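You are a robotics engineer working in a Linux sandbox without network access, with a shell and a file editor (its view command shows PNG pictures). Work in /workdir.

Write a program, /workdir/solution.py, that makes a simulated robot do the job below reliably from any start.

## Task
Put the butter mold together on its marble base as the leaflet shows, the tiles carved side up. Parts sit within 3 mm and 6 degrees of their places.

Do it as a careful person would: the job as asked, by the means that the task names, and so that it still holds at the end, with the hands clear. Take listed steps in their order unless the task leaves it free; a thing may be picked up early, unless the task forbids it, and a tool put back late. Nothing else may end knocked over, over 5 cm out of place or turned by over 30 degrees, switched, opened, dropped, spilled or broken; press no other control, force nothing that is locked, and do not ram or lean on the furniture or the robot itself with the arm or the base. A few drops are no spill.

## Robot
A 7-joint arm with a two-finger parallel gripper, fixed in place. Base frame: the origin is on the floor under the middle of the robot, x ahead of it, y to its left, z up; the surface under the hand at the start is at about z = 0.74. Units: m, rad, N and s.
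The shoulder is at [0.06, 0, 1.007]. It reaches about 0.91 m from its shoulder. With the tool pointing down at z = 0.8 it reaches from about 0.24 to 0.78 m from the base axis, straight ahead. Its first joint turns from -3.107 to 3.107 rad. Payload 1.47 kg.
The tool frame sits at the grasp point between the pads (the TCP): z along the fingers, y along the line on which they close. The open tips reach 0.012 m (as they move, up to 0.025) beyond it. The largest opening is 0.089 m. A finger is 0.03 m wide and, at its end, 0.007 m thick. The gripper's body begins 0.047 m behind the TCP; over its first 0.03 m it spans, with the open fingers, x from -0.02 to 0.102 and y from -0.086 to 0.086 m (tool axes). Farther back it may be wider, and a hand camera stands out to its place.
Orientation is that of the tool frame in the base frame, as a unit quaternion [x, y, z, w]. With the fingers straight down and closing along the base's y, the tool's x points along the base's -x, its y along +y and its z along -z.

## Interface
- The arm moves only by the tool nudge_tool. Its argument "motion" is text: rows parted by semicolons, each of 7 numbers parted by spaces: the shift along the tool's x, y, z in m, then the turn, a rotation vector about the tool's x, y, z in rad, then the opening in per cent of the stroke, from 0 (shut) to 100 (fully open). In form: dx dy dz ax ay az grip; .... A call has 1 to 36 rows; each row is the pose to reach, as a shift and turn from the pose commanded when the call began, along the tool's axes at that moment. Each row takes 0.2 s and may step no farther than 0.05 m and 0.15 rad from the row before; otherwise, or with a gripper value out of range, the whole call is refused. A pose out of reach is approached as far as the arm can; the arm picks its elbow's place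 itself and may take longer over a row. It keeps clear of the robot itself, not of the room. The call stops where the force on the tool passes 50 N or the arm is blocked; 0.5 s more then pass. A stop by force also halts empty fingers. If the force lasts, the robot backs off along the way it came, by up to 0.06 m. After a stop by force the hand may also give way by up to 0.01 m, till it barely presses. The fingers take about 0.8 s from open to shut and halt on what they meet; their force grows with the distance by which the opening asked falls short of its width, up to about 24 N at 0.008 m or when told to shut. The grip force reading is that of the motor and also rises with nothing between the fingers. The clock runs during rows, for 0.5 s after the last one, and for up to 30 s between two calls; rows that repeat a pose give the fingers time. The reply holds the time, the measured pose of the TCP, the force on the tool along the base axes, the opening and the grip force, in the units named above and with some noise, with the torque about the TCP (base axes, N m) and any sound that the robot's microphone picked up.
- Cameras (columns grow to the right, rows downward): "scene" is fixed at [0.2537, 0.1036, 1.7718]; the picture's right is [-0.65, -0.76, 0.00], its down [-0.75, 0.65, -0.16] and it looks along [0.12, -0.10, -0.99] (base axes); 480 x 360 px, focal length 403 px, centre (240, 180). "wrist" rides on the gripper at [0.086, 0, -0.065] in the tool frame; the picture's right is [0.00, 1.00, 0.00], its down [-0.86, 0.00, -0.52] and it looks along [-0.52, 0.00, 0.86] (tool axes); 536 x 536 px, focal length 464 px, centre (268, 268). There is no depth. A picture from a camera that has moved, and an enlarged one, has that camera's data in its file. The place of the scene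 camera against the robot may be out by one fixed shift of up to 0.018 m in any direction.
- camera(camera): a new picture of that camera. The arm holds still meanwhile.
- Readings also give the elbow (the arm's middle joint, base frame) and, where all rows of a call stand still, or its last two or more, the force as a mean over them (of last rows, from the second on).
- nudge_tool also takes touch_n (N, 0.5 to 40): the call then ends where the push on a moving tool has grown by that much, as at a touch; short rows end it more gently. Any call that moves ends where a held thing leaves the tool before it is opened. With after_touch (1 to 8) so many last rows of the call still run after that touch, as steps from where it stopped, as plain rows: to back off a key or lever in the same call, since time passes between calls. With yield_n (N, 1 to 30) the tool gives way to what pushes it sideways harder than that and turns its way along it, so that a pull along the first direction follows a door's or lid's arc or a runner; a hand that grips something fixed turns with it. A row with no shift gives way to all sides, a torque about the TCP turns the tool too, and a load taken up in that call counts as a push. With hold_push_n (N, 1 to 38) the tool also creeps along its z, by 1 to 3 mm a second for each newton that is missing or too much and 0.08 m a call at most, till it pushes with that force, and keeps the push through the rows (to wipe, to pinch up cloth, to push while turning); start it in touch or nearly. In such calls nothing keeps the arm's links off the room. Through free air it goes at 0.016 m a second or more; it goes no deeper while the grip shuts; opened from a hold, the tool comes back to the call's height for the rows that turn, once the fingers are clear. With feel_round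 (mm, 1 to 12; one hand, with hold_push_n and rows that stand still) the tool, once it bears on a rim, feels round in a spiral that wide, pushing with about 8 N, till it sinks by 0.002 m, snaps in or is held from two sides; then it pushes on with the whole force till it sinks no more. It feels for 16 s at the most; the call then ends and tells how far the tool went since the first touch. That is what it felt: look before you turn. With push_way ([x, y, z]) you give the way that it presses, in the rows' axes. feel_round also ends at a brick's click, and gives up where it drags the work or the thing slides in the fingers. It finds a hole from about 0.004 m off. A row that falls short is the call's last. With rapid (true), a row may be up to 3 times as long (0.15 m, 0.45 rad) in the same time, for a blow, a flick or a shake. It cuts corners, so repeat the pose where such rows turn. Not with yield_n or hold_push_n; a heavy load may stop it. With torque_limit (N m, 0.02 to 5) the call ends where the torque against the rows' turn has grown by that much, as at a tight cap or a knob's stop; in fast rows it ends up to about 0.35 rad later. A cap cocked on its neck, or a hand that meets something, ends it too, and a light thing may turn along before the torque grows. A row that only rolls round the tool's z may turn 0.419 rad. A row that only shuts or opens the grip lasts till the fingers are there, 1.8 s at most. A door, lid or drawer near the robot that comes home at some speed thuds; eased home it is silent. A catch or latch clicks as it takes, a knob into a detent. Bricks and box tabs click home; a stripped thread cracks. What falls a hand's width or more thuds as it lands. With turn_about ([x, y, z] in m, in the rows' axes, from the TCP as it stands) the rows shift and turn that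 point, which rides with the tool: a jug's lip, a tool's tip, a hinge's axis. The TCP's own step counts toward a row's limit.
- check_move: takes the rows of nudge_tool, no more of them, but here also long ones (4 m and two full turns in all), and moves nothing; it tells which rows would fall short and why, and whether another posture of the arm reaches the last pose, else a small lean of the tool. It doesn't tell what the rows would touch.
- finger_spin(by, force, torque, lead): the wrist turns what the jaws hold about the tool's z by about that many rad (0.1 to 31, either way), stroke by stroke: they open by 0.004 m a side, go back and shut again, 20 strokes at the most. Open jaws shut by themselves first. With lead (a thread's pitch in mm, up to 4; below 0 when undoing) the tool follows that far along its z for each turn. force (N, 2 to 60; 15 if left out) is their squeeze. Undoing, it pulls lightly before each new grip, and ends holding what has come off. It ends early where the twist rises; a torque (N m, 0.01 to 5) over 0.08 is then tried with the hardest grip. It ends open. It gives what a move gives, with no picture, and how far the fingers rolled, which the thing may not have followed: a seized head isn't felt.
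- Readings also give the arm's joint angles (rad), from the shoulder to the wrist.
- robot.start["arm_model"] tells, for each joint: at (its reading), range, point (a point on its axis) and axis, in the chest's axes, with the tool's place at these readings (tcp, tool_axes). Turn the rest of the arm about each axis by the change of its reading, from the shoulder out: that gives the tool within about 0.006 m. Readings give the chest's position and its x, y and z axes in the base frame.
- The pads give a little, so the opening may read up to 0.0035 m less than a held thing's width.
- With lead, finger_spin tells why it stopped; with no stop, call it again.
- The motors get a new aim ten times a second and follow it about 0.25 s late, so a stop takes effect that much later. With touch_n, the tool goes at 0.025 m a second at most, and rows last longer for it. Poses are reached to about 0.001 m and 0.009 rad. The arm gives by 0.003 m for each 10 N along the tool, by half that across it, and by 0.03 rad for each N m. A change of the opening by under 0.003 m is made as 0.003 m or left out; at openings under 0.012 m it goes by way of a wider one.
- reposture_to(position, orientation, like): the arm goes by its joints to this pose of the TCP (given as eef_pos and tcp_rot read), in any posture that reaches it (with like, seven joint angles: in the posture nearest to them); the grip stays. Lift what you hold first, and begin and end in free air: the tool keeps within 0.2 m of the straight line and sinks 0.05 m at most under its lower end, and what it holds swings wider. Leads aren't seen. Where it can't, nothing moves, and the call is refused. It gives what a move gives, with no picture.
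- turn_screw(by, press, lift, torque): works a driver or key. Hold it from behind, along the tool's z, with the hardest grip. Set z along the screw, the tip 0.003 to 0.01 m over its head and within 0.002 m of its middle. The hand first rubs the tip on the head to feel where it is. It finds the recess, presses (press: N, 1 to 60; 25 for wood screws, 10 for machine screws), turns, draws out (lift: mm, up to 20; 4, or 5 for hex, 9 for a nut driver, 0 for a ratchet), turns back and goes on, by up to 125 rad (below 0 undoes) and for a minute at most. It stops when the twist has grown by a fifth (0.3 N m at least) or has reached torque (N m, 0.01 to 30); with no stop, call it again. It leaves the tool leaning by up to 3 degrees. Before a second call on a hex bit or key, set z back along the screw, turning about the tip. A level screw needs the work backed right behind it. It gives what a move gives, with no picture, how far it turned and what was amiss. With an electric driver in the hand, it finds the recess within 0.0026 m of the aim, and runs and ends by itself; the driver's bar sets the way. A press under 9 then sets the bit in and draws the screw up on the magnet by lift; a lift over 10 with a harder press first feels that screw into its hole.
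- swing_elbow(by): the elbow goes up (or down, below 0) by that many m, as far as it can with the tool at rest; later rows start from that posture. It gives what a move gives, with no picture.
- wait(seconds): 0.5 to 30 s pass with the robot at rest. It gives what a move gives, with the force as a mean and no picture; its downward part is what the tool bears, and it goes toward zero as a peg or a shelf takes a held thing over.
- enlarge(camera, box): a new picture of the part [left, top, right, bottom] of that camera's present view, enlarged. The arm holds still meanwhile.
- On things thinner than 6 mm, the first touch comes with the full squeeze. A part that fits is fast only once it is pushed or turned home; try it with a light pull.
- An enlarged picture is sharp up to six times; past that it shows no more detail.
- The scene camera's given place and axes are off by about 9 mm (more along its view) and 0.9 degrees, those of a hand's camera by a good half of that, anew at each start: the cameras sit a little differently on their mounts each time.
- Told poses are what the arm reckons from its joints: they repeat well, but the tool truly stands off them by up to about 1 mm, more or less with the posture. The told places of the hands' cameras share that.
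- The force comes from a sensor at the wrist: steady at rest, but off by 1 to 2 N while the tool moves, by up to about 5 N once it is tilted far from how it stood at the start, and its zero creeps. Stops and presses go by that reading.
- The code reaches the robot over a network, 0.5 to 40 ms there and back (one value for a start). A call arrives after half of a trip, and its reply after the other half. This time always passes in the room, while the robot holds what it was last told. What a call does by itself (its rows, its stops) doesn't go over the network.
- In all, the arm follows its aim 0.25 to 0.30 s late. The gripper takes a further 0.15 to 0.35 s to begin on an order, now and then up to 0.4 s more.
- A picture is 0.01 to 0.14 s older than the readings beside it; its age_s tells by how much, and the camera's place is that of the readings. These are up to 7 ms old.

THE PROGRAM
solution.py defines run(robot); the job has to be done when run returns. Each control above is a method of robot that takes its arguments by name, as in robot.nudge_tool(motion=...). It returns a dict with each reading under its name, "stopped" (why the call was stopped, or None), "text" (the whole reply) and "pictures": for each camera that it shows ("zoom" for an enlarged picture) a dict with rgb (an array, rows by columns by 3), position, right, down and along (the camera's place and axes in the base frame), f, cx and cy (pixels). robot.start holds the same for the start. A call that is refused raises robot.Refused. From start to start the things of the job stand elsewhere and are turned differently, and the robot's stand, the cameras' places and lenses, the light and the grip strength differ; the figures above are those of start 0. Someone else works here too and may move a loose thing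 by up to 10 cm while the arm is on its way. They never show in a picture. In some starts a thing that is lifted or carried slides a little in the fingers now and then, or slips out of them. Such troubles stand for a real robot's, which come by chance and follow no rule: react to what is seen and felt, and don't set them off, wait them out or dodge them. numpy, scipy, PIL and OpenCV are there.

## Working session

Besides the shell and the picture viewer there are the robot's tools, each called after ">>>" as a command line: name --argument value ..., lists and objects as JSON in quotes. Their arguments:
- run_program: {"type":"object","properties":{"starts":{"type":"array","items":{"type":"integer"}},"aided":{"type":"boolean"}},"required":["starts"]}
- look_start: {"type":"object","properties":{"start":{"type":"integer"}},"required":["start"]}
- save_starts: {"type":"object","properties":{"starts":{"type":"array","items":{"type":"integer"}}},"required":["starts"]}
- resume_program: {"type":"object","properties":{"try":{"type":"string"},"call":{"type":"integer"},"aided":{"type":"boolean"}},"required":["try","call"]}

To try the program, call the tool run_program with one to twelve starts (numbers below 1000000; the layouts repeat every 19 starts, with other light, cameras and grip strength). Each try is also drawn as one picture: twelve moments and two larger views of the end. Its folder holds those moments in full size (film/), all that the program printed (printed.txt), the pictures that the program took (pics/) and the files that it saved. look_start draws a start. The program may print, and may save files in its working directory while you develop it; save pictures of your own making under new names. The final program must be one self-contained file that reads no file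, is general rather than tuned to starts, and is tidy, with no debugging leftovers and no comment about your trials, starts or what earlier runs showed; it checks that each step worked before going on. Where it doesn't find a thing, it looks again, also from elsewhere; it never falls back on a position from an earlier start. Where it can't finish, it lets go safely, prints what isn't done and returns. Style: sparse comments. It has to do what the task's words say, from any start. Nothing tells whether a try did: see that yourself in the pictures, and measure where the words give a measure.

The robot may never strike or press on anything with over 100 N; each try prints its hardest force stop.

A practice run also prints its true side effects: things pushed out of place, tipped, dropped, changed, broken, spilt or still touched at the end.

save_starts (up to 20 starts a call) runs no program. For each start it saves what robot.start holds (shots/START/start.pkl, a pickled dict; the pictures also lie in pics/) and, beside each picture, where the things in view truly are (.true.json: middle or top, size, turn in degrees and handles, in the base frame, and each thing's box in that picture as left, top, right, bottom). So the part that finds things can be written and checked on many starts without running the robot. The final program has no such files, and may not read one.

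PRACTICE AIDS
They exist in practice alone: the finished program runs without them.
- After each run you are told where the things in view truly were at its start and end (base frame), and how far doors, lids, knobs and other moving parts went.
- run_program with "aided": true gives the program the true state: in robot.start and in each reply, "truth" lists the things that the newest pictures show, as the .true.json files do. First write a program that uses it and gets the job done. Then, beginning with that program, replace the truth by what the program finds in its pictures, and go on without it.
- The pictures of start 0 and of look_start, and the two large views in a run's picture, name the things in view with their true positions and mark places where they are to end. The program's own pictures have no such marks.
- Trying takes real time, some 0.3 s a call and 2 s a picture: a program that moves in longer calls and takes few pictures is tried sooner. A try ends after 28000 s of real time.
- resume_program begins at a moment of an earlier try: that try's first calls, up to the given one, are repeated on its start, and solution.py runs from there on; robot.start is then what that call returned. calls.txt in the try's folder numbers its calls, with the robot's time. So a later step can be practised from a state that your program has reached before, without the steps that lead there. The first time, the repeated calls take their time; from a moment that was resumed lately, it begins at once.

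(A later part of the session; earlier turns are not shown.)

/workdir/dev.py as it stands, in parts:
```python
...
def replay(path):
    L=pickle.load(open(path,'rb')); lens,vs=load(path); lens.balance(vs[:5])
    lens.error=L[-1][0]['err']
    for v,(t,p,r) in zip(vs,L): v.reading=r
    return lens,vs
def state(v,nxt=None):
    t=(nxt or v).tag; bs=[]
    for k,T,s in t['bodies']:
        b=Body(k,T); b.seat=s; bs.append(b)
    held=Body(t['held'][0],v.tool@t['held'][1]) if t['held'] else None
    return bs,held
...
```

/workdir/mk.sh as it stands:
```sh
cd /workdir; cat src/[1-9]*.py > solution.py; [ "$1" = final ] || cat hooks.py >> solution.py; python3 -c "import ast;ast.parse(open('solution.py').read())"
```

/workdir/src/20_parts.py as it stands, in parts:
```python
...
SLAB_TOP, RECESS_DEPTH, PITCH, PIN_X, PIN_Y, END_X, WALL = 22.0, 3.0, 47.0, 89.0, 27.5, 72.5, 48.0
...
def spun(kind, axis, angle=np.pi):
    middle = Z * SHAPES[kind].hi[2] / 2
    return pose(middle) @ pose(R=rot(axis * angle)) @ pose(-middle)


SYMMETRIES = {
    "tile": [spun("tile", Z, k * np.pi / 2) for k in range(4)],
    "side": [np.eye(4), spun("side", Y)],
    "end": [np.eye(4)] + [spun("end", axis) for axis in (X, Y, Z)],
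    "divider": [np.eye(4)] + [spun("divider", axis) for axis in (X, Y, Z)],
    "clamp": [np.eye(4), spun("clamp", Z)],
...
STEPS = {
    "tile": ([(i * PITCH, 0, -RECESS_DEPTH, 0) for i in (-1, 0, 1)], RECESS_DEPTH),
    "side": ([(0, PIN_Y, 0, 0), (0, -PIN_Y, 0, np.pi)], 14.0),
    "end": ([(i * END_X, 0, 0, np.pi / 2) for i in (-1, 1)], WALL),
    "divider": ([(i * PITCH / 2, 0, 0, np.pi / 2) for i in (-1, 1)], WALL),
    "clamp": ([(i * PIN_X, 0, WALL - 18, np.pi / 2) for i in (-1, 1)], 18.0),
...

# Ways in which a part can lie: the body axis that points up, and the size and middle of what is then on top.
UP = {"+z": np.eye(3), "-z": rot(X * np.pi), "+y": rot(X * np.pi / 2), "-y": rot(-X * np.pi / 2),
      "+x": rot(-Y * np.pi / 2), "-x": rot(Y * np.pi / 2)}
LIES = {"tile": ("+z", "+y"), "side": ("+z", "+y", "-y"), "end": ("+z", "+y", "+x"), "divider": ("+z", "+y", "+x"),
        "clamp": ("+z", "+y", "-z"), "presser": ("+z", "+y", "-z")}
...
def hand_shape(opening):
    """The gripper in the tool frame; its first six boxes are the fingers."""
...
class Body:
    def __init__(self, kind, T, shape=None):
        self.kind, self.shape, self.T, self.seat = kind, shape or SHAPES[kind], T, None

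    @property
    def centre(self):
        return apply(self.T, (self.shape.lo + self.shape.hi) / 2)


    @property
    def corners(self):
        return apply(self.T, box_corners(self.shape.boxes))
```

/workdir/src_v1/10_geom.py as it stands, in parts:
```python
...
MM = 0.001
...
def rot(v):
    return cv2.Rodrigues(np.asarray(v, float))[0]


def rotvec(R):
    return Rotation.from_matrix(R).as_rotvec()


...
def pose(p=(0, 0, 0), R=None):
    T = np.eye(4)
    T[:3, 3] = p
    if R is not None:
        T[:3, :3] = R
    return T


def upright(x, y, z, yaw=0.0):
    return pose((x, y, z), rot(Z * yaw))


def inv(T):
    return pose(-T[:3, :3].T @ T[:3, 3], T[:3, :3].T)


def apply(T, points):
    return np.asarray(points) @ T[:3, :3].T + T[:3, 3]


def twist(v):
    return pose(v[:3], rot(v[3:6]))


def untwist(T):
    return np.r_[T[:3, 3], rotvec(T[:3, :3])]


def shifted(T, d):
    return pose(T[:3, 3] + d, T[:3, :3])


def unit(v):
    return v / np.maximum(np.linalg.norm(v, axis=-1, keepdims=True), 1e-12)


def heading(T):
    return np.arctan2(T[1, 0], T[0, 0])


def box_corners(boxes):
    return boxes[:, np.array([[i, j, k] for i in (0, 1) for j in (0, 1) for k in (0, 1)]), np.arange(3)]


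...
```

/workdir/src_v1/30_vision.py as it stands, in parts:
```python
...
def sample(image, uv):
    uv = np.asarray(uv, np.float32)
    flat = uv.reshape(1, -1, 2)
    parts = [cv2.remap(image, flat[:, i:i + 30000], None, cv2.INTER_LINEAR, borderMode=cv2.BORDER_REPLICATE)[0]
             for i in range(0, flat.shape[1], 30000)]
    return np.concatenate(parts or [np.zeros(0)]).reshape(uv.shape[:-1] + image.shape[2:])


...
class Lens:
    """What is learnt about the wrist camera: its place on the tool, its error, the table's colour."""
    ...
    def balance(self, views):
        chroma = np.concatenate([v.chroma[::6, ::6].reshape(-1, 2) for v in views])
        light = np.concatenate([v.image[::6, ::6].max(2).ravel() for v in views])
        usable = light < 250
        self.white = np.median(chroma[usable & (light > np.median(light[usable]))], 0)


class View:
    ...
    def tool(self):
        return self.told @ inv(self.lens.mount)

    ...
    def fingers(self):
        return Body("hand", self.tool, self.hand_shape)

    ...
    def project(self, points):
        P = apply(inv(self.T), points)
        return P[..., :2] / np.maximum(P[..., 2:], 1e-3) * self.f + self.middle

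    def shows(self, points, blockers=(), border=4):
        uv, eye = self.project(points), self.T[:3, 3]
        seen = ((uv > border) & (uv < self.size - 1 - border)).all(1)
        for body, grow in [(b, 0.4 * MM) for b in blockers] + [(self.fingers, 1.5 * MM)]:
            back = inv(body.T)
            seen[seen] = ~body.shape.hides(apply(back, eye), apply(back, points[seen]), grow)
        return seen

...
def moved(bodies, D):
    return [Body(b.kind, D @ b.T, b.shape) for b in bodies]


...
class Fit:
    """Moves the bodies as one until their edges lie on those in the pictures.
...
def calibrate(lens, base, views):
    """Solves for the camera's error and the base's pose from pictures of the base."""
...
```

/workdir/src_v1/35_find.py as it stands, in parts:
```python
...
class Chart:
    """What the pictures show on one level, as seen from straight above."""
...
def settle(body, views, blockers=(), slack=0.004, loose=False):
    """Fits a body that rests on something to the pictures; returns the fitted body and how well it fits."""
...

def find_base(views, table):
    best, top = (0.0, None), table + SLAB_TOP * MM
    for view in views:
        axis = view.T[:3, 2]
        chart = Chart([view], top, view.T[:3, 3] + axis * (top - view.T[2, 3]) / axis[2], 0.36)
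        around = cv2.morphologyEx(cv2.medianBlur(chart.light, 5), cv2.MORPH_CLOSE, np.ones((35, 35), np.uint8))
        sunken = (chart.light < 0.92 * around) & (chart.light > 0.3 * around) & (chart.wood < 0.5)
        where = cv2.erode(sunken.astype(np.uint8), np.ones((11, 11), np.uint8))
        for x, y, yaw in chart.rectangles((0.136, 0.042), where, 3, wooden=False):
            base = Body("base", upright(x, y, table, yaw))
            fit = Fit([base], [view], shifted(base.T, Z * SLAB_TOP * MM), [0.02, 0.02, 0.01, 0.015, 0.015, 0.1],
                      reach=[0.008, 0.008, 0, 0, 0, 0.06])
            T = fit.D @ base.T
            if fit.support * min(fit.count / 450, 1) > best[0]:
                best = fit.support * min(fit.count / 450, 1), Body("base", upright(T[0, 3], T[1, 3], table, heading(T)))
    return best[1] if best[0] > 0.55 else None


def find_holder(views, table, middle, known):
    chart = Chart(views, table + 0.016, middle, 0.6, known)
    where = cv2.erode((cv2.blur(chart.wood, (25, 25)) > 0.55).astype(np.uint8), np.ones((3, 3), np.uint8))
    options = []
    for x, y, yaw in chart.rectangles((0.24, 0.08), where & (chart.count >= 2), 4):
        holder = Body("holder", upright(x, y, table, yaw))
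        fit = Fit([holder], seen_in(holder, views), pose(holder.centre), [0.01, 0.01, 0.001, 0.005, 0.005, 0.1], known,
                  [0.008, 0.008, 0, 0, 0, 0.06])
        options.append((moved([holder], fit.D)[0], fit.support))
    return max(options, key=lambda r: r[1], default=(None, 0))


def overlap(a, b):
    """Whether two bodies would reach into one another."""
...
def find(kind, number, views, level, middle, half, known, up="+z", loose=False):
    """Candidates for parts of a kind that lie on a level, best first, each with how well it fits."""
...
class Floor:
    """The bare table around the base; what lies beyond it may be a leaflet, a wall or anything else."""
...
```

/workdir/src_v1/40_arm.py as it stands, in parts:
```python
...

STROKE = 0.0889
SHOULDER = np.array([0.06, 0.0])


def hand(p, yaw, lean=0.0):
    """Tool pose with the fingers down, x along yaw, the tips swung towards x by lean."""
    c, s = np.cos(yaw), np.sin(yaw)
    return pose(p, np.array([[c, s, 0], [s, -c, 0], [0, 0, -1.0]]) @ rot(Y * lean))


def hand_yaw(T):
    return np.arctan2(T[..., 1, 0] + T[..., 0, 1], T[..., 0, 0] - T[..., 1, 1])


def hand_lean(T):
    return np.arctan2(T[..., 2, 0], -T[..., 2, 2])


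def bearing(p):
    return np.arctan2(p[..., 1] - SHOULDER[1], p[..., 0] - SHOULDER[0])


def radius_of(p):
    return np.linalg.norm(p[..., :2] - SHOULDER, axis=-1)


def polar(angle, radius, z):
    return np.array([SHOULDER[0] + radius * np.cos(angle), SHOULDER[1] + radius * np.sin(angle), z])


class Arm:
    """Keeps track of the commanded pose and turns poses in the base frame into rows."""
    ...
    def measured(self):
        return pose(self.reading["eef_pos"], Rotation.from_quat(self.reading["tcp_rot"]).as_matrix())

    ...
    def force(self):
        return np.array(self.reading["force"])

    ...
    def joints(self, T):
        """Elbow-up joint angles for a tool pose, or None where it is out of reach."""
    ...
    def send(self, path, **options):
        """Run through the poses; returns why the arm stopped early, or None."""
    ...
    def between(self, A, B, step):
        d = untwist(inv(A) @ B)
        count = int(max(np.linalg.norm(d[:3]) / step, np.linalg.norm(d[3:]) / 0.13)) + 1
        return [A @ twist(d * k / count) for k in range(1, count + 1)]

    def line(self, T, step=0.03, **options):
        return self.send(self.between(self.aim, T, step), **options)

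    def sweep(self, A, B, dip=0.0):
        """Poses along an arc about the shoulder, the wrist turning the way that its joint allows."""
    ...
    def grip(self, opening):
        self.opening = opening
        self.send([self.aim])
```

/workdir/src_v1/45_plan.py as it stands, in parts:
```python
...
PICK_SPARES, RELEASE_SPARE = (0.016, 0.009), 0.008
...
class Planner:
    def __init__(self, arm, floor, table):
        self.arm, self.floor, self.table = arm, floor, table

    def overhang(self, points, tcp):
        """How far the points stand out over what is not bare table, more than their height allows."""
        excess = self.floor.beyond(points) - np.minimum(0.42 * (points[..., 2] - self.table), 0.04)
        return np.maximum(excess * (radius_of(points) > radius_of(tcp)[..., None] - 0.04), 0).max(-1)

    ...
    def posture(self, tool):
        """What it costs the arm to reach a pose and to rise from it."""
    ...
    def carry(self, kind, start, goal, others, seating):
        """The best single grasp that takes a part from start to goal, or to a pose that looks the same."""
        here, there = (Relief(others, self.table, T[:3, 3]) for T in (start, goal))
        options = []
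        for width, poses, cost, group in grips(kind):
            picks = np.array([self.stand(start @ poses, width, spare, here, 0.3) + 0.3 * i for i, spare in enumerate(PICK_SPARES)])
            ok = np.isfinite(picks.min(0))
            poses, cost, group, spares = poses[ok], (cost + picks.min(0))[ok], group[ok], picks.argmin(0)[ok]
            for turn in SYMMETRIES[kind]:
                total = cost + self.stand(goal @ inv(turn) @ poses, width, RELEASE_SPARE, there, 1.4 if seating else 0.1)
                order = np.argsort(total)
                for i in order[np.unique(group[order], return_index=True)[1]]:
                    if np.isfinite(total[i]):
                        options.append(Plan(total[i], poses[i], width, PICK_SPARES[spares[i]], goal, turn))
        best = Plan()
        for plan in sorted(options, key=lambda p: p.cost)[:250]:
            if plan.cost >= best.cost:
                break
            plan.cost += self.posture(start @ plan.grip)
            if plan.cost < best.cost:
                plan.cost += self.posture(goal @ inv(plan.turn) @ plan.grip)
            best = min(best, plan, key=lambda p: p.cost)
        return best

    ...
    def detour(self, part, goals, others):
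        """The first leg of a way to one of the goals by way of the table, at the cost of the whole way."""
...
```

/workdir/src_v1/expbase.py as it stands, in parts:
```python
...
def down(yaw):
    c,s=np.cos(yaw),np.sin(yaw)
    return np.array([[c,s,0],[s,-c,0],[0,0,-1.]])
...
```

View /workdir/v/a.png

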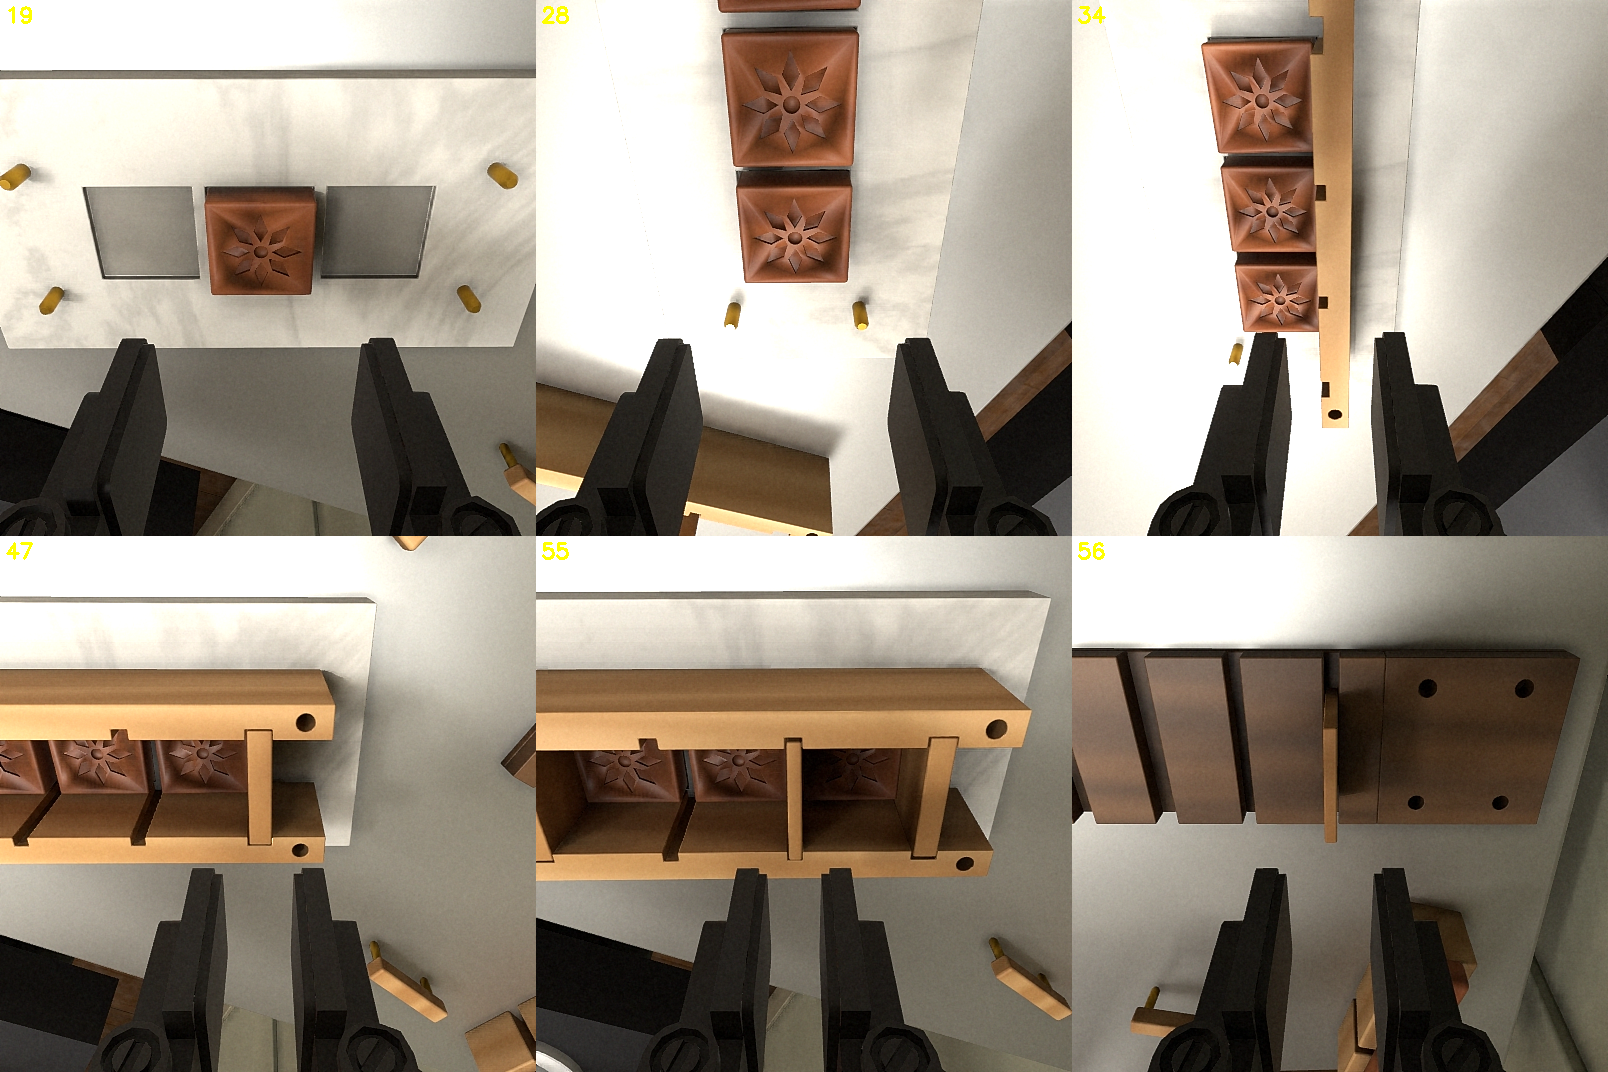

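```bash
cd /workdir; cat > src/50_bench.py <<'E'


# ---------------------------------------------------------------- keeping track of the bench

TABLE = 0.74
SLOT_FLOOR = 0.005
NAMES = {"tile": "carved tile", "side": "grooved side", "end": "end board", "divider": "thin divider",
         "clamp": "pinned clamp", "presser": "triple presser"}


def note(*words):
    pass


class Stuck(Exception):
    """The job cannot go on."""


class Slipped(Exception):
    """The part has left the fingers."""


class Bench:
    """What stands where, and the moves and pictures that tell it."""

    def __init__(self, robot):
        self.robot, self.arm, self.lens = robot, Arm(robot), Lens()
        self.table, self.base, self.holder, self.parts, self.planner = TABLE, None, None, [], None
        self.held, self.hold, self.grasp, self.held_width = None, None, None, 0.0

    def bodies(self, *but):
        return [b for b in [self.base, self.holder] + self.parts if b and b is not self.held and b not in but]

    def mold(self):
        return [self.base] + [p for p in self.parts if p.seat is not None]

    def seat_pose(self, kind, index):
        return self.base.T @ seat_on_base(kind, index)

    def open_seats(self, kind):
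        return [i for i in range(len(STEPS[kind][0])) if not any(p.kind == kind and p.seat == i for p in self.parts)]

    def missing(self, kind):
        return len(STEPS[kind][0]) - sum(p.kind == kind for p in self.parts)

    # ---- moving

    def move(self, path, **options):
        stop = self.arm.send(path, **options)
        if stop and "as was asked" not in stop:
            note("  stopped:", stop[:200], self.arm.force, self.arm.width * 1000)
        if self.held and self.arm.width < max(self.held_width - 0.005, 0.0015):
            raise Slipped
        return stop

    def line(self, T, step, **options):
        return self.move(self.arm.between(self.arm.aim, T, step), **options)

    def envelope(self, T):
        """Corner points of the hand and of what it holds."""
        points = box_corners(hand_shape(max(self.arm.opening, self.arm.width)).boxes).reshape(-1, 3)
        if self.held:
            points = np.r_[points, Body(self.held.kind, self.hold).corners.reshape(-1, 3)]
        return apply(T, points)

    def lifted(self, T):
        """The pose raised clear of all that stands on the table, and drawn in if it is out of reach."""
        top = max([b.corners[..., 2].max() for b in self.bodies()] + [self.table + 0.058])
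        T = shifted(T, Z * max(top + 0.022 - self.envelope(T)[:, 2].min(), 0))
        for _ in range(12):
            q = self.arm.joints(T)
            if q is not None and q[3] > 0.35 or radius_of(T[:3, 3]) < 0.5:
                break
            T = shifted(T, -0.01 * rot(Z * bearing(T[:3, 3]))[:, 0])
        return T

    def rise(self, height=0.0):
        """The way straight up, by that much at least, until the hand and its load are clear."""
        start = self.arm.aim
        clear = self.lifted(shifted(start, Z * height))
        if clear[2, 3] - start[2, 3] < MM:
            return []
        above = shifted(start, Z * min(clear[2, 3] - start[2, 3], 0.04))
        return self.arm.between(start, above, 0.015) + self.arm.between(above, clear, 0.025)

    def travel(self, T):
        """Rises, swings over and ends at or above the pose."""
        rise = self.rise()
        A, B = (rise or [self.arm.aim])[-1], self.lifted(T)
        low, options = min(self.envelope(P)[:, 2].min() for P in (A, B)), []
        for dip in (0, 0.05, 0.1, 0.18) if self.planner else (0,):
            path = [shifted(P, Z * max(low - self.envelope(P)[:, 2].min(), 0)) for P in self.arm.sweep(A, B, dip)]
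            cost = 0.03 * dip + 0.02 * any(self.arm.joints(P) is None for P in path[1::3])
            if self.planner:
                cost += max(self.planner.overhang(self.envelope(P), P[:3, 3]) for P in path)
            options.append((cost, path))
            if cost < 0.004:
                break
        path = min(options, key=lambda o: o[0])[1]
        self.move(rise + path + path[-1:])
        self.arm.resume()

    # ---- looking

    def look(self):
        view = View(self.robot.camera(camera="wrist")["pictures"]["wrist"], self.lens, self.arm.width)
        self.lens.note(inv(self.arm.measured()) @ view.told)
        return view

    def facing(self, target, yaw, lean, distance):
        """The tool pose from which the camera looks at a point."""
        camera = hand((0, 0, 0), yaw, lean) @ self.lens.mount
        return hand(target - distance * camera[:3, 2] - camera[:3, 3], yaw, lean)

    def can_stand(self, T):
        return self.arm.joints(T) is not None and not (self.planner and self.planner.overhang(self.envelope(T), T[:3, 3]) > 0)

    def tour(self, poses):
        views = []
        if not self.held:
            self.travel(self.arm.aim) if self.rise() else None
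            self.arm.opening = STROKE
        for T in filter(self.can_stand, poses):
            self.travel(T)
            views.append(self.look())
        return views

    def overview(self, shift):
        """Pictures of the whole workplace: the far part, then the near part."""
        scene = self.robot.start["pictures"]["scene"]
        eye, axis = np.array(scene["position"]), np.array(scene["along"])
        middle = bearing(eye + axis * (self.table - eye[2]) / axis[2]) + shift
        way = 1 if bearing(self.arm.aim[:3, 3]) < middle else -1
        rows = [(a, 0.34, 0.36, 0.85) for a in (-0.8, -0.4, 0, 0.4, 0.8)] + [(a, 0.3, 0.32, 0.4) for a in (0.78, 0.26, -0.26, -0.78)]
        return self.tour(hand(polar(middle + way * a, radius, self.table + z), middle + way * a, lean) for a, radius, z, lean in rows)

    def around(self, target, distance, turns=(1.1, 0.0, -1.1)):
        """Pictures of a place from several sides, as far as the arm and the room allow."""
        poses = []
        for turn in turns:
            options = (self.facing(target, bearing(target) + turn * share, lean, distance) for share, lean in
                       ((1, 0.2), (1, 0.5), (0.7, 0.8), (0.4, 0.6), (0.4, 0.95), (0.2, 1.15)))
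            poses += [T for T in options if self.can_stand(T)][:1]
        return self.tour(poses)

    def survey(self):
        """Finds the base, calibrates the camera on it, and finds the parts."""
        for shift in (0, 0.2, -0.2):
            self.base, views = None, self.overview(shift)
            self.lens.balance(views[:5])
            self.base = find_base(views[:5], self.table) or find_base(views[5:], self.table)
            if self.base:
                top, poses = self.base.T[:3, 3] + Z * SLAB_TOP * MM, []
                way = 1 if bearing(self.arm.aim[:3, 3]) < bearing(top) else -1
                for turn, lean, distance, ahead in ((2.1, 0.2, 0.3, 0), (1.4, 0.85, 0.46, 0.12), (0.6, 0.2, 0.3, 0), (0, 0.75, 0.46, 0.08),
                                                    (-0.6, 0.2, 0.3, 0), (-1.4, 0.85, 0.46, 0.12), (-2.1, 0.2, 0.3, 0)):
                    yaw = bearing(top) + way * turn
                    poses.append(self.facing(top + ahead * rot(Z * yaw)[:, 0], yaw, lean, distance))
                views += self.tour(poses)
                if calibrate(self.lens, self.base, views) and self.fit_mold(views[-1]):
                    break
        else:
            raise Stuck("the marble base was not found")
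        self.table = self.base.T[2, 3]
        note("lens", untwist(self.lens.error) * 1000, self.base.T[:3, 3] * 1000)
        for kind in ("side", "presser", "end", "divider", "tile", "clamp"):
            if kind == "end":
                self.holder = find_holder(views, self.table, self.base.centre, 0.6, self.bodies())
            if kind not in ("end", "divider"):
                self.adopt(find(kind, self.missing(kind), views, self.table, self.base.centre, 0.6, self.bodies()))
            elif self.holder:
                self.adopt(find(kind, 4, views, self.table + SLOT_FLOOR, self.holder.centre, 0.14, self.bodies()))
        self.planner = Planner(self.arm, Floor(views, self.table, self.base, self.bodies()), self.table)

    def adopt(self, found, least=0.45):
        for body, quality in sorted(found, key=lambda r: -r[1]):
            if quality > least and self.missing(body.kind) and not any(overlap(body, p) for p in self.parts):
                self.parts.append(body)
                note("  found", body.kind, body.centre * 1000, "up", body.T[2, :3], round(quality, 2))

    def pick_out(self, kind, views, middle, half):
        """Looks in the pictures for loose parts of a kind, whichever way they lie and on whatever."""
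        places = [(self.table, middle, half)]
        for body in filter(None, (self.base, self.holder)):
            if np.linalg.norm((body.centre - middle)[:2]) < half + 0.1:
                tops = {SLOT_FLOOR, 0.016} if body is self.holder else \
                    {SLAB_TOP * MM} | {round(p.corners[..., 2].max() - self.table, 3) for p in self.mold()[1:]}
                places += [(self.table + top, body.centre, 0.14) for top in sorted(tops)]
        self.adopt([r for (level, at, size), up in product(places, LIES[kind])
                    for r in find(kind, 1, views, level, at, size, self.bodies(), up, loose=True)], 0.55)

    def hunt(self, kind, near=None):
        """Looks for missing parts of a kind: near a place, then everywhere, then near it from other sides."""
        for stage in (0, 1, 2, 3):
            local = stage % 2 == 0
            if not self.missing(kind) or local and near is None:
                continue
            note("  hunt", kind, stage, near)
            if local:
                middle = np.r_[near[:2], self.table + 0.02]
                views = self.around(middle, 0.33, (1.1, 0.0, -1.1) if stage == 0 else (-1.9, -0.6, 0.6, 1.9))
            else:
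                middle = self.base.centre
                views = self.overview(0.2 * (stage - 2)) + self.around(middle, 0.42)
            if len(views) < 2:
                continue
            if kind in ("end", "divider") and self.holder and not local:
                self.holder = find_holder(views, self.table, middle, 0.6, self.bodies(self.holder)) or self.holder
            self.pick_out(kind, views, middle, 0.2 if local else 0.6)

    def lose(self, part):
        self.parts.remove(part)
        self.hunt(part.kind, part.centre)

    # ---- fitting

    def shift_mold(self, D):
        T = D @ self.base.T
        D = upright(*apply(T, 0.04 * Z) - 0.04 * Z, heading(T)) @ inv(self.base.T)
        for body in self.mold():
            body.T = D @ body.T

    def fit_mold(self, view):
        """Updates the pose of the base and of all that is seated on it; False if it is not there."""
        mold = self.mold()
        blockers = self.bodies(*mold) + ([Body(self.held.kind, view.tool @ self.hold)] if self.held else [])
        fits = [Fit(mold, [view], shifted(self.base.T, 0.04 * Z), [0.005, 0.005, 0.0007, 0.002, 0.002, 0.03], blockers, reach)
                for reach in (None, [0.009, 0.009, 0, 0, 0, 0.05])]
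        fit = fits[int(fits[1].support > fits[0].support + 0.03)]
        if np.abs(fit.twist[:3]).max() > MM or fit.support < 0.65:
            note("  mold", fit.twist * 1000, round(fit.support, 2), fit.count)
        if fit.support < 0.42 or fit.count < 40:
            return False
        self.shift_mold(fit.D)
        return True

    def find_mold(self):
        """Looks for the base again, by the last part seated on it if there is one."""
        for distance in (0.36, 0.44):
            views, mold = self.around(self.base.centre, distance), self.mold()
            last = max(mold, key=lambda b: (b.kind == "side", b.kind == "tile"))
            if last is self.base:
                guesses = [b.T @ S for b in [find_base(views, self.table)] if b for S in (np.eye(4), upright(0, 0, 0, np.pi))]
            else:
                found = find(last.kind, 3, views, last.T[2, 3], self.base.centre, 0.26, [])
                guesses = [b.T @ S @ inv(inv(self.base.T) @ last.T) for b, _ in found[:4] for S in SYMMETRIES[last.kind]]
            moves = [T @ inv(self.base.T) for T in guesses + [self.base.T] if T[2, 2] > 0.9 and T[:3, 0] @ self.base.T[:3, 0] > 0]
            fits = [(Fit(moved(mold, D), views, D @ shifted(self.base.T, 0.04 * Z), [0.005, 0.005, 0.001, 0.002, 0.002, 0.05],
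                         reach=[0.005, 0.005, 0, 0, 0, 0.05]), D) for D in moves]
            fit, D = max(fits, key=lambda r: r[0].support * min(r[0].count / 300, 1))
            note("  find mold", untwist(fit.D @ D), fit.support, fit.count)
            if fit.support > 0.5 and fit.count > 150:
                return self.shift_mold(fit.D @ D)
        raise Stuck("the marble base is no longer to be seen")

    def fit_hold(self, view):
        """Updates the held part's pose in the hand, which is as it was grasped unless it has plainly slid."""
        body, pads = Body(self.held.kind, view.tool @ self.grasp), view.tool @ pose((0, 0, 0.017))
        fit = Fit([body], [view], pads, [0.0007, 0.0004, 0.0005, 0.004, 0.006, 0.005], reach=[0, 0.001, 0, 0, 0, 0])
        if fit.support < 0.85:
            wide = max((Fit([body], [view], pads, [0.01, 0.0004, 0.01, 0.004, tilt, 0.005], reach=[reach, 0.001, reach, 0, turn, 0])
                        for reach, turn, tilt in ((0.005, 0, 0.01), (0.012, 0.3, 0.2))), key=lambda f: f.support)
            note("  hold", fit.twist * 1000, round(fit.support, 2), fit.count, "wide", wide.twist * 1000, round(wide.support, 2), wide.count)
            if wide.support > fit.support + 0.12:
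                fit, self.grasp = wide, inv(view.tool) @ wide.D @ body.T
        self.hold = inv(view.tool) @ fit.D @ body.T
        return fit.support
E
rm src/50_job.py; cat > src/60_job.py <<'E'


# ---------------------------------------------------------------- the job

HOVER = 0.004
TAKES_PER_PART = 7


class Job(Bench):
    # ---- picking

    def choose(self, kind):
        """The part to move next and how."""
        parts, seats = [p for p in self.parts if p.kind == kind and p.seat is None], self.open_seats(kind)
        plans = {(p, s): self.planner.carry(kind, p.T, self.seat_pose(kind, s), self.bodies(p), True) for p in parts for s in seats}

        def effort(pair):
            return min(plans[pair].cost, 20) + 0.3 * np.linalg.norm(pair[0].centre - self.seat_pose(kind, pair[1])[:3, 3])

        pairs = min((list(zip(parts, order)) for order in permutations(seats)), key=lambda pairs: sum(map(effort, pairs)))
        for part, seat in sorted(pairs, key=effort):
            plan = plans[part, seat]
            plan.seat = seat
            if plan.cost > 2.6:
                plan = min(plan, self.planner.detour(part, [self.seat_pose(kind, seat)], self.bodies(part)), key=lambda p: p.cost)
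            if np.isfinite(plan.cost):
                return part, plan
        raise Stuck("a %s %s" % (NAMES[kind], "cannot be grasped where it lies" if parts else "was not found"))

    def confirm(self, part, view):
        """Fits a loose part to a close picture; True if it lies as the plan assumed."""
        others = self.bodies(part)
        seen, quality = settle(part, [view], others, 0.007)
        if quality < 0.7:
            tilted = settle(part, [view], others, 0.007, loose=True)
            seen, quality = tilted if tilted[1] > quality + 0.15 else (seen, quality)
        if quality > 0.45 and part.kind == "tile":
            seen.T = carved_side_out(seen, view, others)
        change = untwist(inv(part.T) @ seen.T)
        note("  seen", change * 1000, round(quality, 2))
        if quality <= 0.45:
            self.lose(part)
            return False
        part.T = seen.T
        return np.linalg.norm(change[:3]) < 0.005 and np.linalg.norm(change[3:]) < 0.15

    def take(self, part, plan):
        """Looks at the part again and picks it up; False if that has to be planned anew."""
        arm, grasp = self.arm, part.T @ plan.grip
        arm.opening = plan.width + plan.spare
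        back = np.clip(np.tan(hand_lean(grasp)), 0, 0.7) * rot(Z * hand_yaw(grasp))[:, 0]
        self.travel(shifted(grasp, 0.09 * (Z - back)))
        view = self.look()
        if not self.confirm(part, view):
            return False
        grasp = part.T @ plan.grip
        target = arm.aim_for(grasp, view.tool)
        above = shifted(target, 0.045 * Z)
        self.line(above, 0.02)
        stop = self.line(target, 0.005, touch_n=5)
        if not stop:
            arm.grip(0)
        note("  grip", stop and stop[:60], round(arm.width * 1000, 1), arm.reading["finger_force"], arm.force, (arm.measured() - grasp)[:3, 3] * 1000)
        if stop or not -0.004 < arm.width - plan.width < 0.002:
            self.planner.failed.append(grasp)
            arm.grip(max(plan.width + plan.spare, arm.width))
            self.move(self.rise(0.05))
            self.lose(part)
            return False
        off = untwist(inv(grasp) @ arm.measured())
        self.grasp = self.hold = twist([-off[0], 0, -off[2], 0, -off[4], 0]) @ inv(plan.grip) @ plan.turn
        self.held, self.held_width = part, arm.width
        return True

    # ---- placing

    def release(self):
        self.held.T, self.held = self.arm.measured() @ self.hold, None
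        self.arm.grip(self.held_width + RELEASE_SPARE)
        self.move(self.rise(0.08))
        self.arm.resume()

    def align(self, kind, seat):
        """Brings the held part just over its seat, by sight."""
        arm, entry = self.arm, STEPS[kind][1] * MM
        for _ in range(3):
            self.travel(shifted(self.seat_pose(kind, seat), Z * (entry + 0.04)) @ inv(self.hold))
            view = self.look()
            self.fit_hold(view)
            if self.fit_mold(view):
                break
            self.find_mold()
        for step in range(4):
            want = shifted(self.seat_pose(kind, seat), Z * (entry + HOVER)) @ inv(self.hold)
            target = arm.aim_for(want, view.tool, self.hold[:3, 3])
            error = untwist(inv(arm.aim) @ target)
            note("  steer", (apply(want, self.hold[:3, 3]) - apply(view.tool, self.hold[:3, 3])) * 1000, np.degrees(rotvec(want[:3, :3] @ view.tool[:3, :3].T)))
            if step and np.abs(target - arm.aim)[:2, 3].max() < MM / 2 and not np.any(np.abs(error[3:]) > 1e-4):
                break
            self.move(arm.between(arm.aim, target, 0.01) + [target], touch_n=5)
            if step < 2 or np.linalg.norm(error[:3]) > 0.002:
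                view = self.look()
                self.fit_hold(view)
                self.fit_mold(view)
            else:
                break

    def lower(self, kind, seat):
        """Lets the held part down into its seat, feeling round where it catches; True once it is down."""
        arm, free = self.arm, self.arm.force[2]
        depth = (self.seat_pose(kind, seat) @ inv(self.hold))[2, 3]

        def descend(force):
            left = arm.measured()[2, 3] - depth
            self.line(shifted(arm.aim, -Z * max(left + 0.003, MM)), 0.002 if left < 0.025 else 0.003, touch_n=force)
            note("  down", round((arm.measured()[2, 3] - depth) * 1000, 1), arm.force)
            return arm.measured()[2, 3] - depth

        left = descend(4)
        for _ in range(2 if kind != "tile" else 1):
            if left > min(0.6 * STEPS[kind][1], 4) * MM:
                before = arm.measured()
                self.move([arm.aim] * 3, hold_push_n=8, feel_round=3, push_way=[float(v) for v in -arm.aim[2, :3]])
                note("  felt", (arm.measured() - before)[:3, 3] * 1000, arm.force, arm.reading["text"][:160])
                arm.unload(free)
                left = descend(6)
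        return left < 0.006

    def insert(self, part, seat):
        for _ in range(3):
            self.align(part.kind, seat)
            if self.lower(part.kind, seat):
                self.release()
                return self.check_seat(part, seat)
        self.put_aside()

    def check_seat(self, part, seat):
        """Counts the part as seated if a picture shows it there."""
        view = self.look()
        if not self.fit_mold(view):
            self.find_mold()
            view = self.around(part.centre, 0.22, (0,))[0]
        ideal, others = Body(part.kind, self.seat_pose(part.kind, seat)), self.bodies(part)
        frame = pose(ideal.centre, ideal.T[:3, :3])
        there = Fit([ideal], [view], frame, [0.0005, 0.0005, 0.0003, 0.004, 0.004, 0.01], others)
        free = Fit([ideal], [view], frame, [0.004, 0.004, 0.006, 0.08, 0.08, 0.05], others, [0.002, 0.002, 0.005, 0, 0, 0])
        note("  seated", round(there.support, 2), there.count, "free", free.twist * 1000, round(free.support, 2))
        astray = np.linalg.norm(free.twist[:3]) > 1.5 * MM or np.linalg.norm(free.twist[3:]) > 0.045
        if astray and free.support > max(there.support + 0.15, 0.6):
            part.T = free.D @ ideal.T
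        elif there.support > 0.4:
            part.seat, part.T = seat, ideal.T
        else:
            self.lose(part)

    def set_down(self, goal):
        self.travel(goal @ inv(self.hold))
        view = self.look()
        self.fit_hold(view)
        target = self.arm.aim_for(goal @ inv(self.hold), view.tool, self.hold[:3, 3])
        self.line(shifted(target, 0.012 * Z), 0.01, touch_n=5)
        stop = self.line(shifted(target, -0.006 * Z), 0.002, touch_n=3)
        note("  set down", bool(stop), (self.arm.measured() - target)[:3, 3] * 1000)
        self.release()

    def put_aside(self):
        """Stands the held part on the table, as it hangs in the hand."""
        part, T = self.held, self.arm.measured() @ self.hold
        up = max(UP, key=lambda up: UP[up][2] @ T[2, :3])
        spots = list(self.planner.spots(part.kind, up, T[:3, 3], self.bodies())) or [part.T]
        self.set_down(min(spots, key=lambda S: self.planner.posture(S @ inv(self.hold)) + np.linalg.norm(untwist(inv(T) @ S))))

    def step(self, kind):
        part, plan = self.choose(kind)
        note(kind, part.centre * 1000, "seat", plan.seat, "cost %.1f" % plan.cost, "lean %.0f" % np.degrees(hand_lean(part.T @ plan.grip)),
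             "t", self.arm.reading["time"])
        try:
            if self.take(part, plan):
                self.set_down(plan.goal) if plan.seat is None else self.insert(part, plan.seat)
        except Slipped:
            part.T, self.held = self.arm.measured() @ self.hold, None
            note("  SLIPPED", part.centre * 1000)
            self.lose(part)

    def work(self):
        self.survey()
        for kind in STEPS:
            self.hunt(kind)
        for kind in STEPS:
            for _ in range(TAKES_PER_PART * len(STEPS[kind][0])):
                if self.open_seats(kind):
                    self.step(kind)
            if self.open_seats(kind):
                raise Stuck("a %s would not go in" % NAMES[kind])

    def withdraw(self):
        """Lets go of whatever is held and takes the hand away."""
        try:
            if self.held:
                self.put_aside()
        except Slipped:
            self.held = None
        self.move(self.rise(0.05) or [self.arm.aim])


def run(robot):
    job = Job(robot)
    try:
        job.work()
    except (Stuck, robot.Refused) as trouble:
        left = ["%d x %s" % (len(job.open_seats(kind)), NAMES[kind]) for kind in STEPS if job.open_seats(kind)]
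        print("Not finished, because %s. Still to be placed: %s." % (trouble, ", ".join(left)))
    job.withdraw()
E
python3 - <<'E'
import re
p='/workdir/src/20_parts.py'; s=open(p).read()
s=s.replace('''# Ways in which a part can lie''','''
def seat_on_base(kind, index):
    x, y, z, turn = STEPS[kind][0][index]
    return upright(x * MM, y * MM, (z + SLAB_TOP) * MM, turn)


# Ways in which a part can lie''')
s=s.replace("/ 2)\n\n\n    @property\n    def corners","/ 2)\n\n    @property\n    def corners")
open(p,'w').write(s)
p='/workdir/src/35_find.py'; s=open(p).read()
s=s.replace("def find_holder(views, table, middle, known):\n    chart = Chart(views, table + 0.016, middle, 0.6, known)","def find_holder(views, table, middle, half, known):\n    chart = Chart(views, table + 0.016, middle, half, known)")
s=s.replace("    return max(options, key=lambda r: r[1], default=(None, 0))\n","    holder, support = max(options, key=lambda r: r[1], default=(None, 0))\n    return holder if support > 0.4 else None\n")
s=s.replace('''def find_base(''','''def roughness(tile, view, sign, blockers):
    """How strongly the middle of a tile's upper or lower face is patterned; None where it cannot be seen."""
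    u = np.linspace(-0.014, 0.014, 36)
    points = apply(tile.T, [(x, y, 0.008 + sign * 0.008) for x in u for y in u])
    seen = view.shows(points, blockers)
    if seen.mean() < 0.4 or sign * unit(view.T[:3, 3] - tile.centre) @ tile.T[:3, 2] < 0.25:
        return None
    patch = np.log(sample(view.image, view.project(points))[:, 0] + 15).reshape(len(u), -1)
    return np.percentile(np.abs(cv2.GaussianBlur(patch, (0, 0), 0.6) - cv2.GaussianBlur(patch, (0, 0), 2.5)).ravel()[seen], 92)


def carved_side_out(tile, view, blockers):
    """The tile's pose with its z pointing out of the carved face."""
    for sign in (1, -1):
        pattern = roughness(tile, view, sign, blockers)
        if pattern is not None and (pattern > 0.045) != (sign > 0):
            return tile.T @ spun("tile", X)
    return tile.T


def find_base(''')
open(p,'w').write(s)
p='/workdir/src/40_arm.py'; s=open(p).read()
s=s.replace('''    def line(self, T, step=0.03, **options):
        return self.send(self.between(self.aim, T, step), **options)
''','''    def resume(self):
        """In free air: takes the measured pose for the commanded one where the two have drifted apart."""
        drift = untwist(inv(self.aim) @ self.measured())
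        if np.linalg.norm(drift[:3]) > 0.0015 or np.linalg.norm(drift[3:]) > 0.012:
            self.aim = self.measured()

    def unload(self, free):
        """Comes up by as much as the arm has given under its push."""
        self.aim = shifted(self.measured(), -Z * GIVE * max(self.force[2] - free, 0))
        self.send([shifted(self.aim, Z * np.round(GIVE * max(self.force[2] - free, 0) / MM) * MM)] * 2)

    def aim_for(self, want, now, point=np.zeros(3)):
        """The pose to command, in steps that the motors can make, to bring a point of the tool from now to want."""
        turn = rotvec(want[:3, :3] @ now[:3, :3].T)
        R = rot(np.where(np.abs(turn) > 0.0062, turn, 0))
        step = apply(want, point) - R @ now[:3, :3] @ point - now[:3, 3]
        step = np.where(np.abs(step) > 0.58 * MM, np.round(step / MM) * MM, 0)
        return pose(self.aim[:3, 3] + step, R @ self.aim[:3, :3])
''')
s=s.replace("STROKE = 0.0889\n","STROKE = 0.0889\nGIVE = 0.0003\n")
open(p,'w').write(s)
p='/workdir/src/45_plan.py'; s=open(p).read()
s=s.replace("        self.arm, self.floor, self.table = arm, floor, table\n","        self.arm, self.floor, self.table, self.failed = arm, floor, table, []\n")
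s=s.replace('''            ok = np.isfinite(picks.min(0))
''','''            for T in self.failed:
                gap = np.abs(start @ poses - T)
                picks += (gap[:, :3, 3].max(1) < 0.012) & (gap[:, :3, :3].max((1, 2)) < 0.15)
            ok = np.isfinite(picks.min(0))
''')
open(p,'w').write(s)
E
cat > hooks.py <<'E'


import pickle as _pk, time as _time
np.set_printoptions(precision=1, suppress=True, linewidth=200)
_LOG = []
_T = {"cam": 0.0, "move": 0.0, "n": 0}
_NOTES = open("notes.txt", "w")
def note(*words):
    print("[%d]" % (len(_LOG) - 1), *words, file=_NOTES, flush=True)
def _look(self):
    t0 = _time.time()
    p = self.robot.camera(camera="wrist")["pictures"]["wrist"]
    _T["cam"] += _time.time() - t0
    view = View(p, self.lens, self.arm.width)
    self.lens.note(inv(self.arm.measured()) @ view.told)
    _LOG.append((dict(err=self.lens.error, mount=self.lens.mount, bodies=[(b.kind, b.T.copy(), b.seat) for b in self.bodies()], held=self.held and (self.held.kind, self.hold.copy())), p, {k: v for k, v in self.arm.reading.items() if k not in ("pictures", "text")}))
    view.n = len(_LOG) - 1
    return view
Bench.look = _look
_send = Arm.send
def _timed(self, *a, **k):
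    t0 = _time.time()
    r = _send(self, *a, **k)
    _T["move"] += _time.time() - t0
    _T["n"] += 1
    _T["sim"] = self.reading["time"]
    return r
Arm.send = _timed
_run = run
def run(robot):
    t0 = _time.time()
    try:
        _run(robot)
    finally:
        note("wall", round(_time.time() - t0), {k: round(v) for k, v in _T.items()})
        _pk.dump(_LOG, open("log.pkl", "wb"))
E
sh mk.sh; python3 - <<'E'
exec(open('dev.py').read())
lens,vs=replay('runs/013_start6/log.pkl')
for i in (16,20,25,19,28,34):
    bs,_=state(vs[i],vs[i+1] if i in (19,28,34) else None)
    for b in bs:
        if b.kind=='tile':
            r=roughness(b,vs[i],1,[o for o in bs if o is not b])
            if r: print(i,round(r,3),end='; ')
print()
# plain wood for comparison: presser and side faces
for i in (44,49,53):
    v=vs[i]; bs,h=state(v)
    for b in bs:
        if b.kind=='side':
            for sg in (1,-1):
                T=b.T@pose((0,0.0065-0.016,0.024),rot(-X*np.pi/2)); r=roughness(Body('tile',T),v,1,[h])
                if r: print(i,'plain',round(r,3),end='; ')
E
```

```text
16 0.203; 16 0.191; 20 0.176; 25 0.175; 19 0.144; 28 0.197; 28 0.143; 34 0.188; 34 0.164; 34 0.183; 
44 plain 0.016; 44 plain 0.016; 49 plain 0.016; 49 plain 0.016; 53 plain 0.015; 53 plain 0.015; 
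```

```bash
cd /workdir; sed -i 's/(pattern > 0.045)/(pattern > 0.055)/' src/35_find.py; sh mk.sh
```

```text
(no output)
```

>>> run_program --starts '[6,1]'

```text
start 6: the program ran to its end; ended at 414 s after 231 calls; force stops 0; side effects: none; picture: runs/014_start6/film.png
truly, at the start (base frame, m): marble mold base middle [0.432, -0.059, 0.758], turned -64.0 degrees; carved tile middle [0.625, 0.048, 0.748], turned 8.0 degrees; carved tile middle [0.537, 0.275, 0.748], turned 70.0 degrees; carved tile middle [0.559, 0.192, 0.748], turned -89.0 degrees; grooved side middle [0.41, 0.145, 0.764], turned -176.0 degrees; grooved side middle [0.375, 0.29, 0.764], turned 93.0 degrees; end board middle [0.538, -0.272, 0.769], turned -92.0 degrees; end board middle [0.537, -0.312, 0.769], turned -92.0 degrees; thin divider middle [0.535, -0.352, 0.769], turned -92.0 degrees; thin divider middle [0.534, -0.392, 0.769], turned -92.0 degrees; pinned clamp middle [0.348, -0.291, 0.755], turned 164.0 degrees; pinned clamp middle [0.59, -0.146, 0.755], turned 75.0 degrees; triple presser middle [0.36, -0.424, 0.769], turned 163.0 degrees
truly, at the end (base frame, m): marble mold base middle [0.428, -0.059, 0.758], turned -64.0 degrees; grooved side middle [0.404, -0.071, 0.786], turned 116.0 degrees; grooved side middle [0.453, -0.047, 0.786], turned -64.0 degrees; end board middle [0.46, -0.124, 0.786], turned -64.0 degrees; end board middle [0.397, 0.006, 0.786], turned -64.0 degrees; thin divider middle [0.439, -0.08, 0.786], turned -64.0 degrees; thin divider middle [0.418, -0.038, 0.786], turned -64.0 degrees; pinned clamp middle [0.389, 0.021, 0.807], turned -64.0 degrees; triple presser middle [0.429, -0.059, 0.804], turned 116.0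 degrees; leaflet middle [0.793, -0.017, 0.873], turned -84.0 degrees; slotted holder middle [0.534, -0.372, 0.748], turned -92.0 degrees
truly, parts that move: red mailer right inner wall turns from 90 (shut) to 0 (open) degrees: 0 at the start, 0 to 0 on the way, 0 at the end; red mailer right back ear turns from 90 (shut) to 0 (open) degrees: 0 at the start, 0 to 0 on the way, 0 at the end

start 1: the program ran to its end; ended at 391 s after 228 calls; force stops 0; side effects: none; picture: runs/014_start1/film.png
truly, at the start (base frame, m): marble mold base middle [0.327, 0.444, 0.758], turned -55.0 degrees; carved tile middle [0.186, 0.396, 0.748], turned -129.0 degrees; carved tile middle [0.169, 0.634, 0.748], turned 51.0 degrees; carved tile middle [0.261, 0.681, 0.748], turned 175.0 degrees; grooved side middle [0.446, 0.536, 0.764], turned -54.0 degrees; grooved side middle [0.046, 0.674, 0.764], turned 63.0 degrees; end board middle [0.49, 0.346, 0.769], turned -41.0 degrees; end board middle [0.52, 0.32, 0.769], turned -41.0 degrees; thin divider middle [0.551, 0.293, 0.769], turned -41.0 degrees; thin divider middle [0.581, 0.267, 0.769], turned -41.0 degrees; pinned clamp middle [0.69, 0.339, 0.755], turned 40.0 degrees; pinned clamp middle [0.265, 0.313, 0.755], turned -170.0 degrees; triple presser middle [0.553, 0.087, 0.769], turned -101.0 degrees; slotted holder middle [0.566, 0.28, 0.748], turned -41.0 degrees
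truly, at the end (base frame, m): marble mold base middle [0.326, 0.441, 0.758], turned -54.0 degrees; grooved side middle [0.349, 0.457, 0.786], turned -54.0 degrees; grooved side middle [0.304, 0.424, 0.786], turned 126.0 degrees; end board middle [0.283, 0.499, 0.786], turned -54.0 degrees; end board middle [0.369, 0.382, 0.786], turned -54.0 degrees; thin divider middle [0.313, 0.459, 0.786], turned -54.0 degrees; thin divider middle [0.34, 0.421, 0.786], turned -54.0 degrees; pinned clamp middle [0.379, 0.369, 0.807], turned 126.0 degrees; triple presser middle [0.327, 0.441, 0.804], turned -54.0 degrees; slotted holder middle [0.565, 0.28, 0.748], turned -41.0 degrees; leaflet middle [0.694, 0.561, 0.873], turned -43.0 degrees
```

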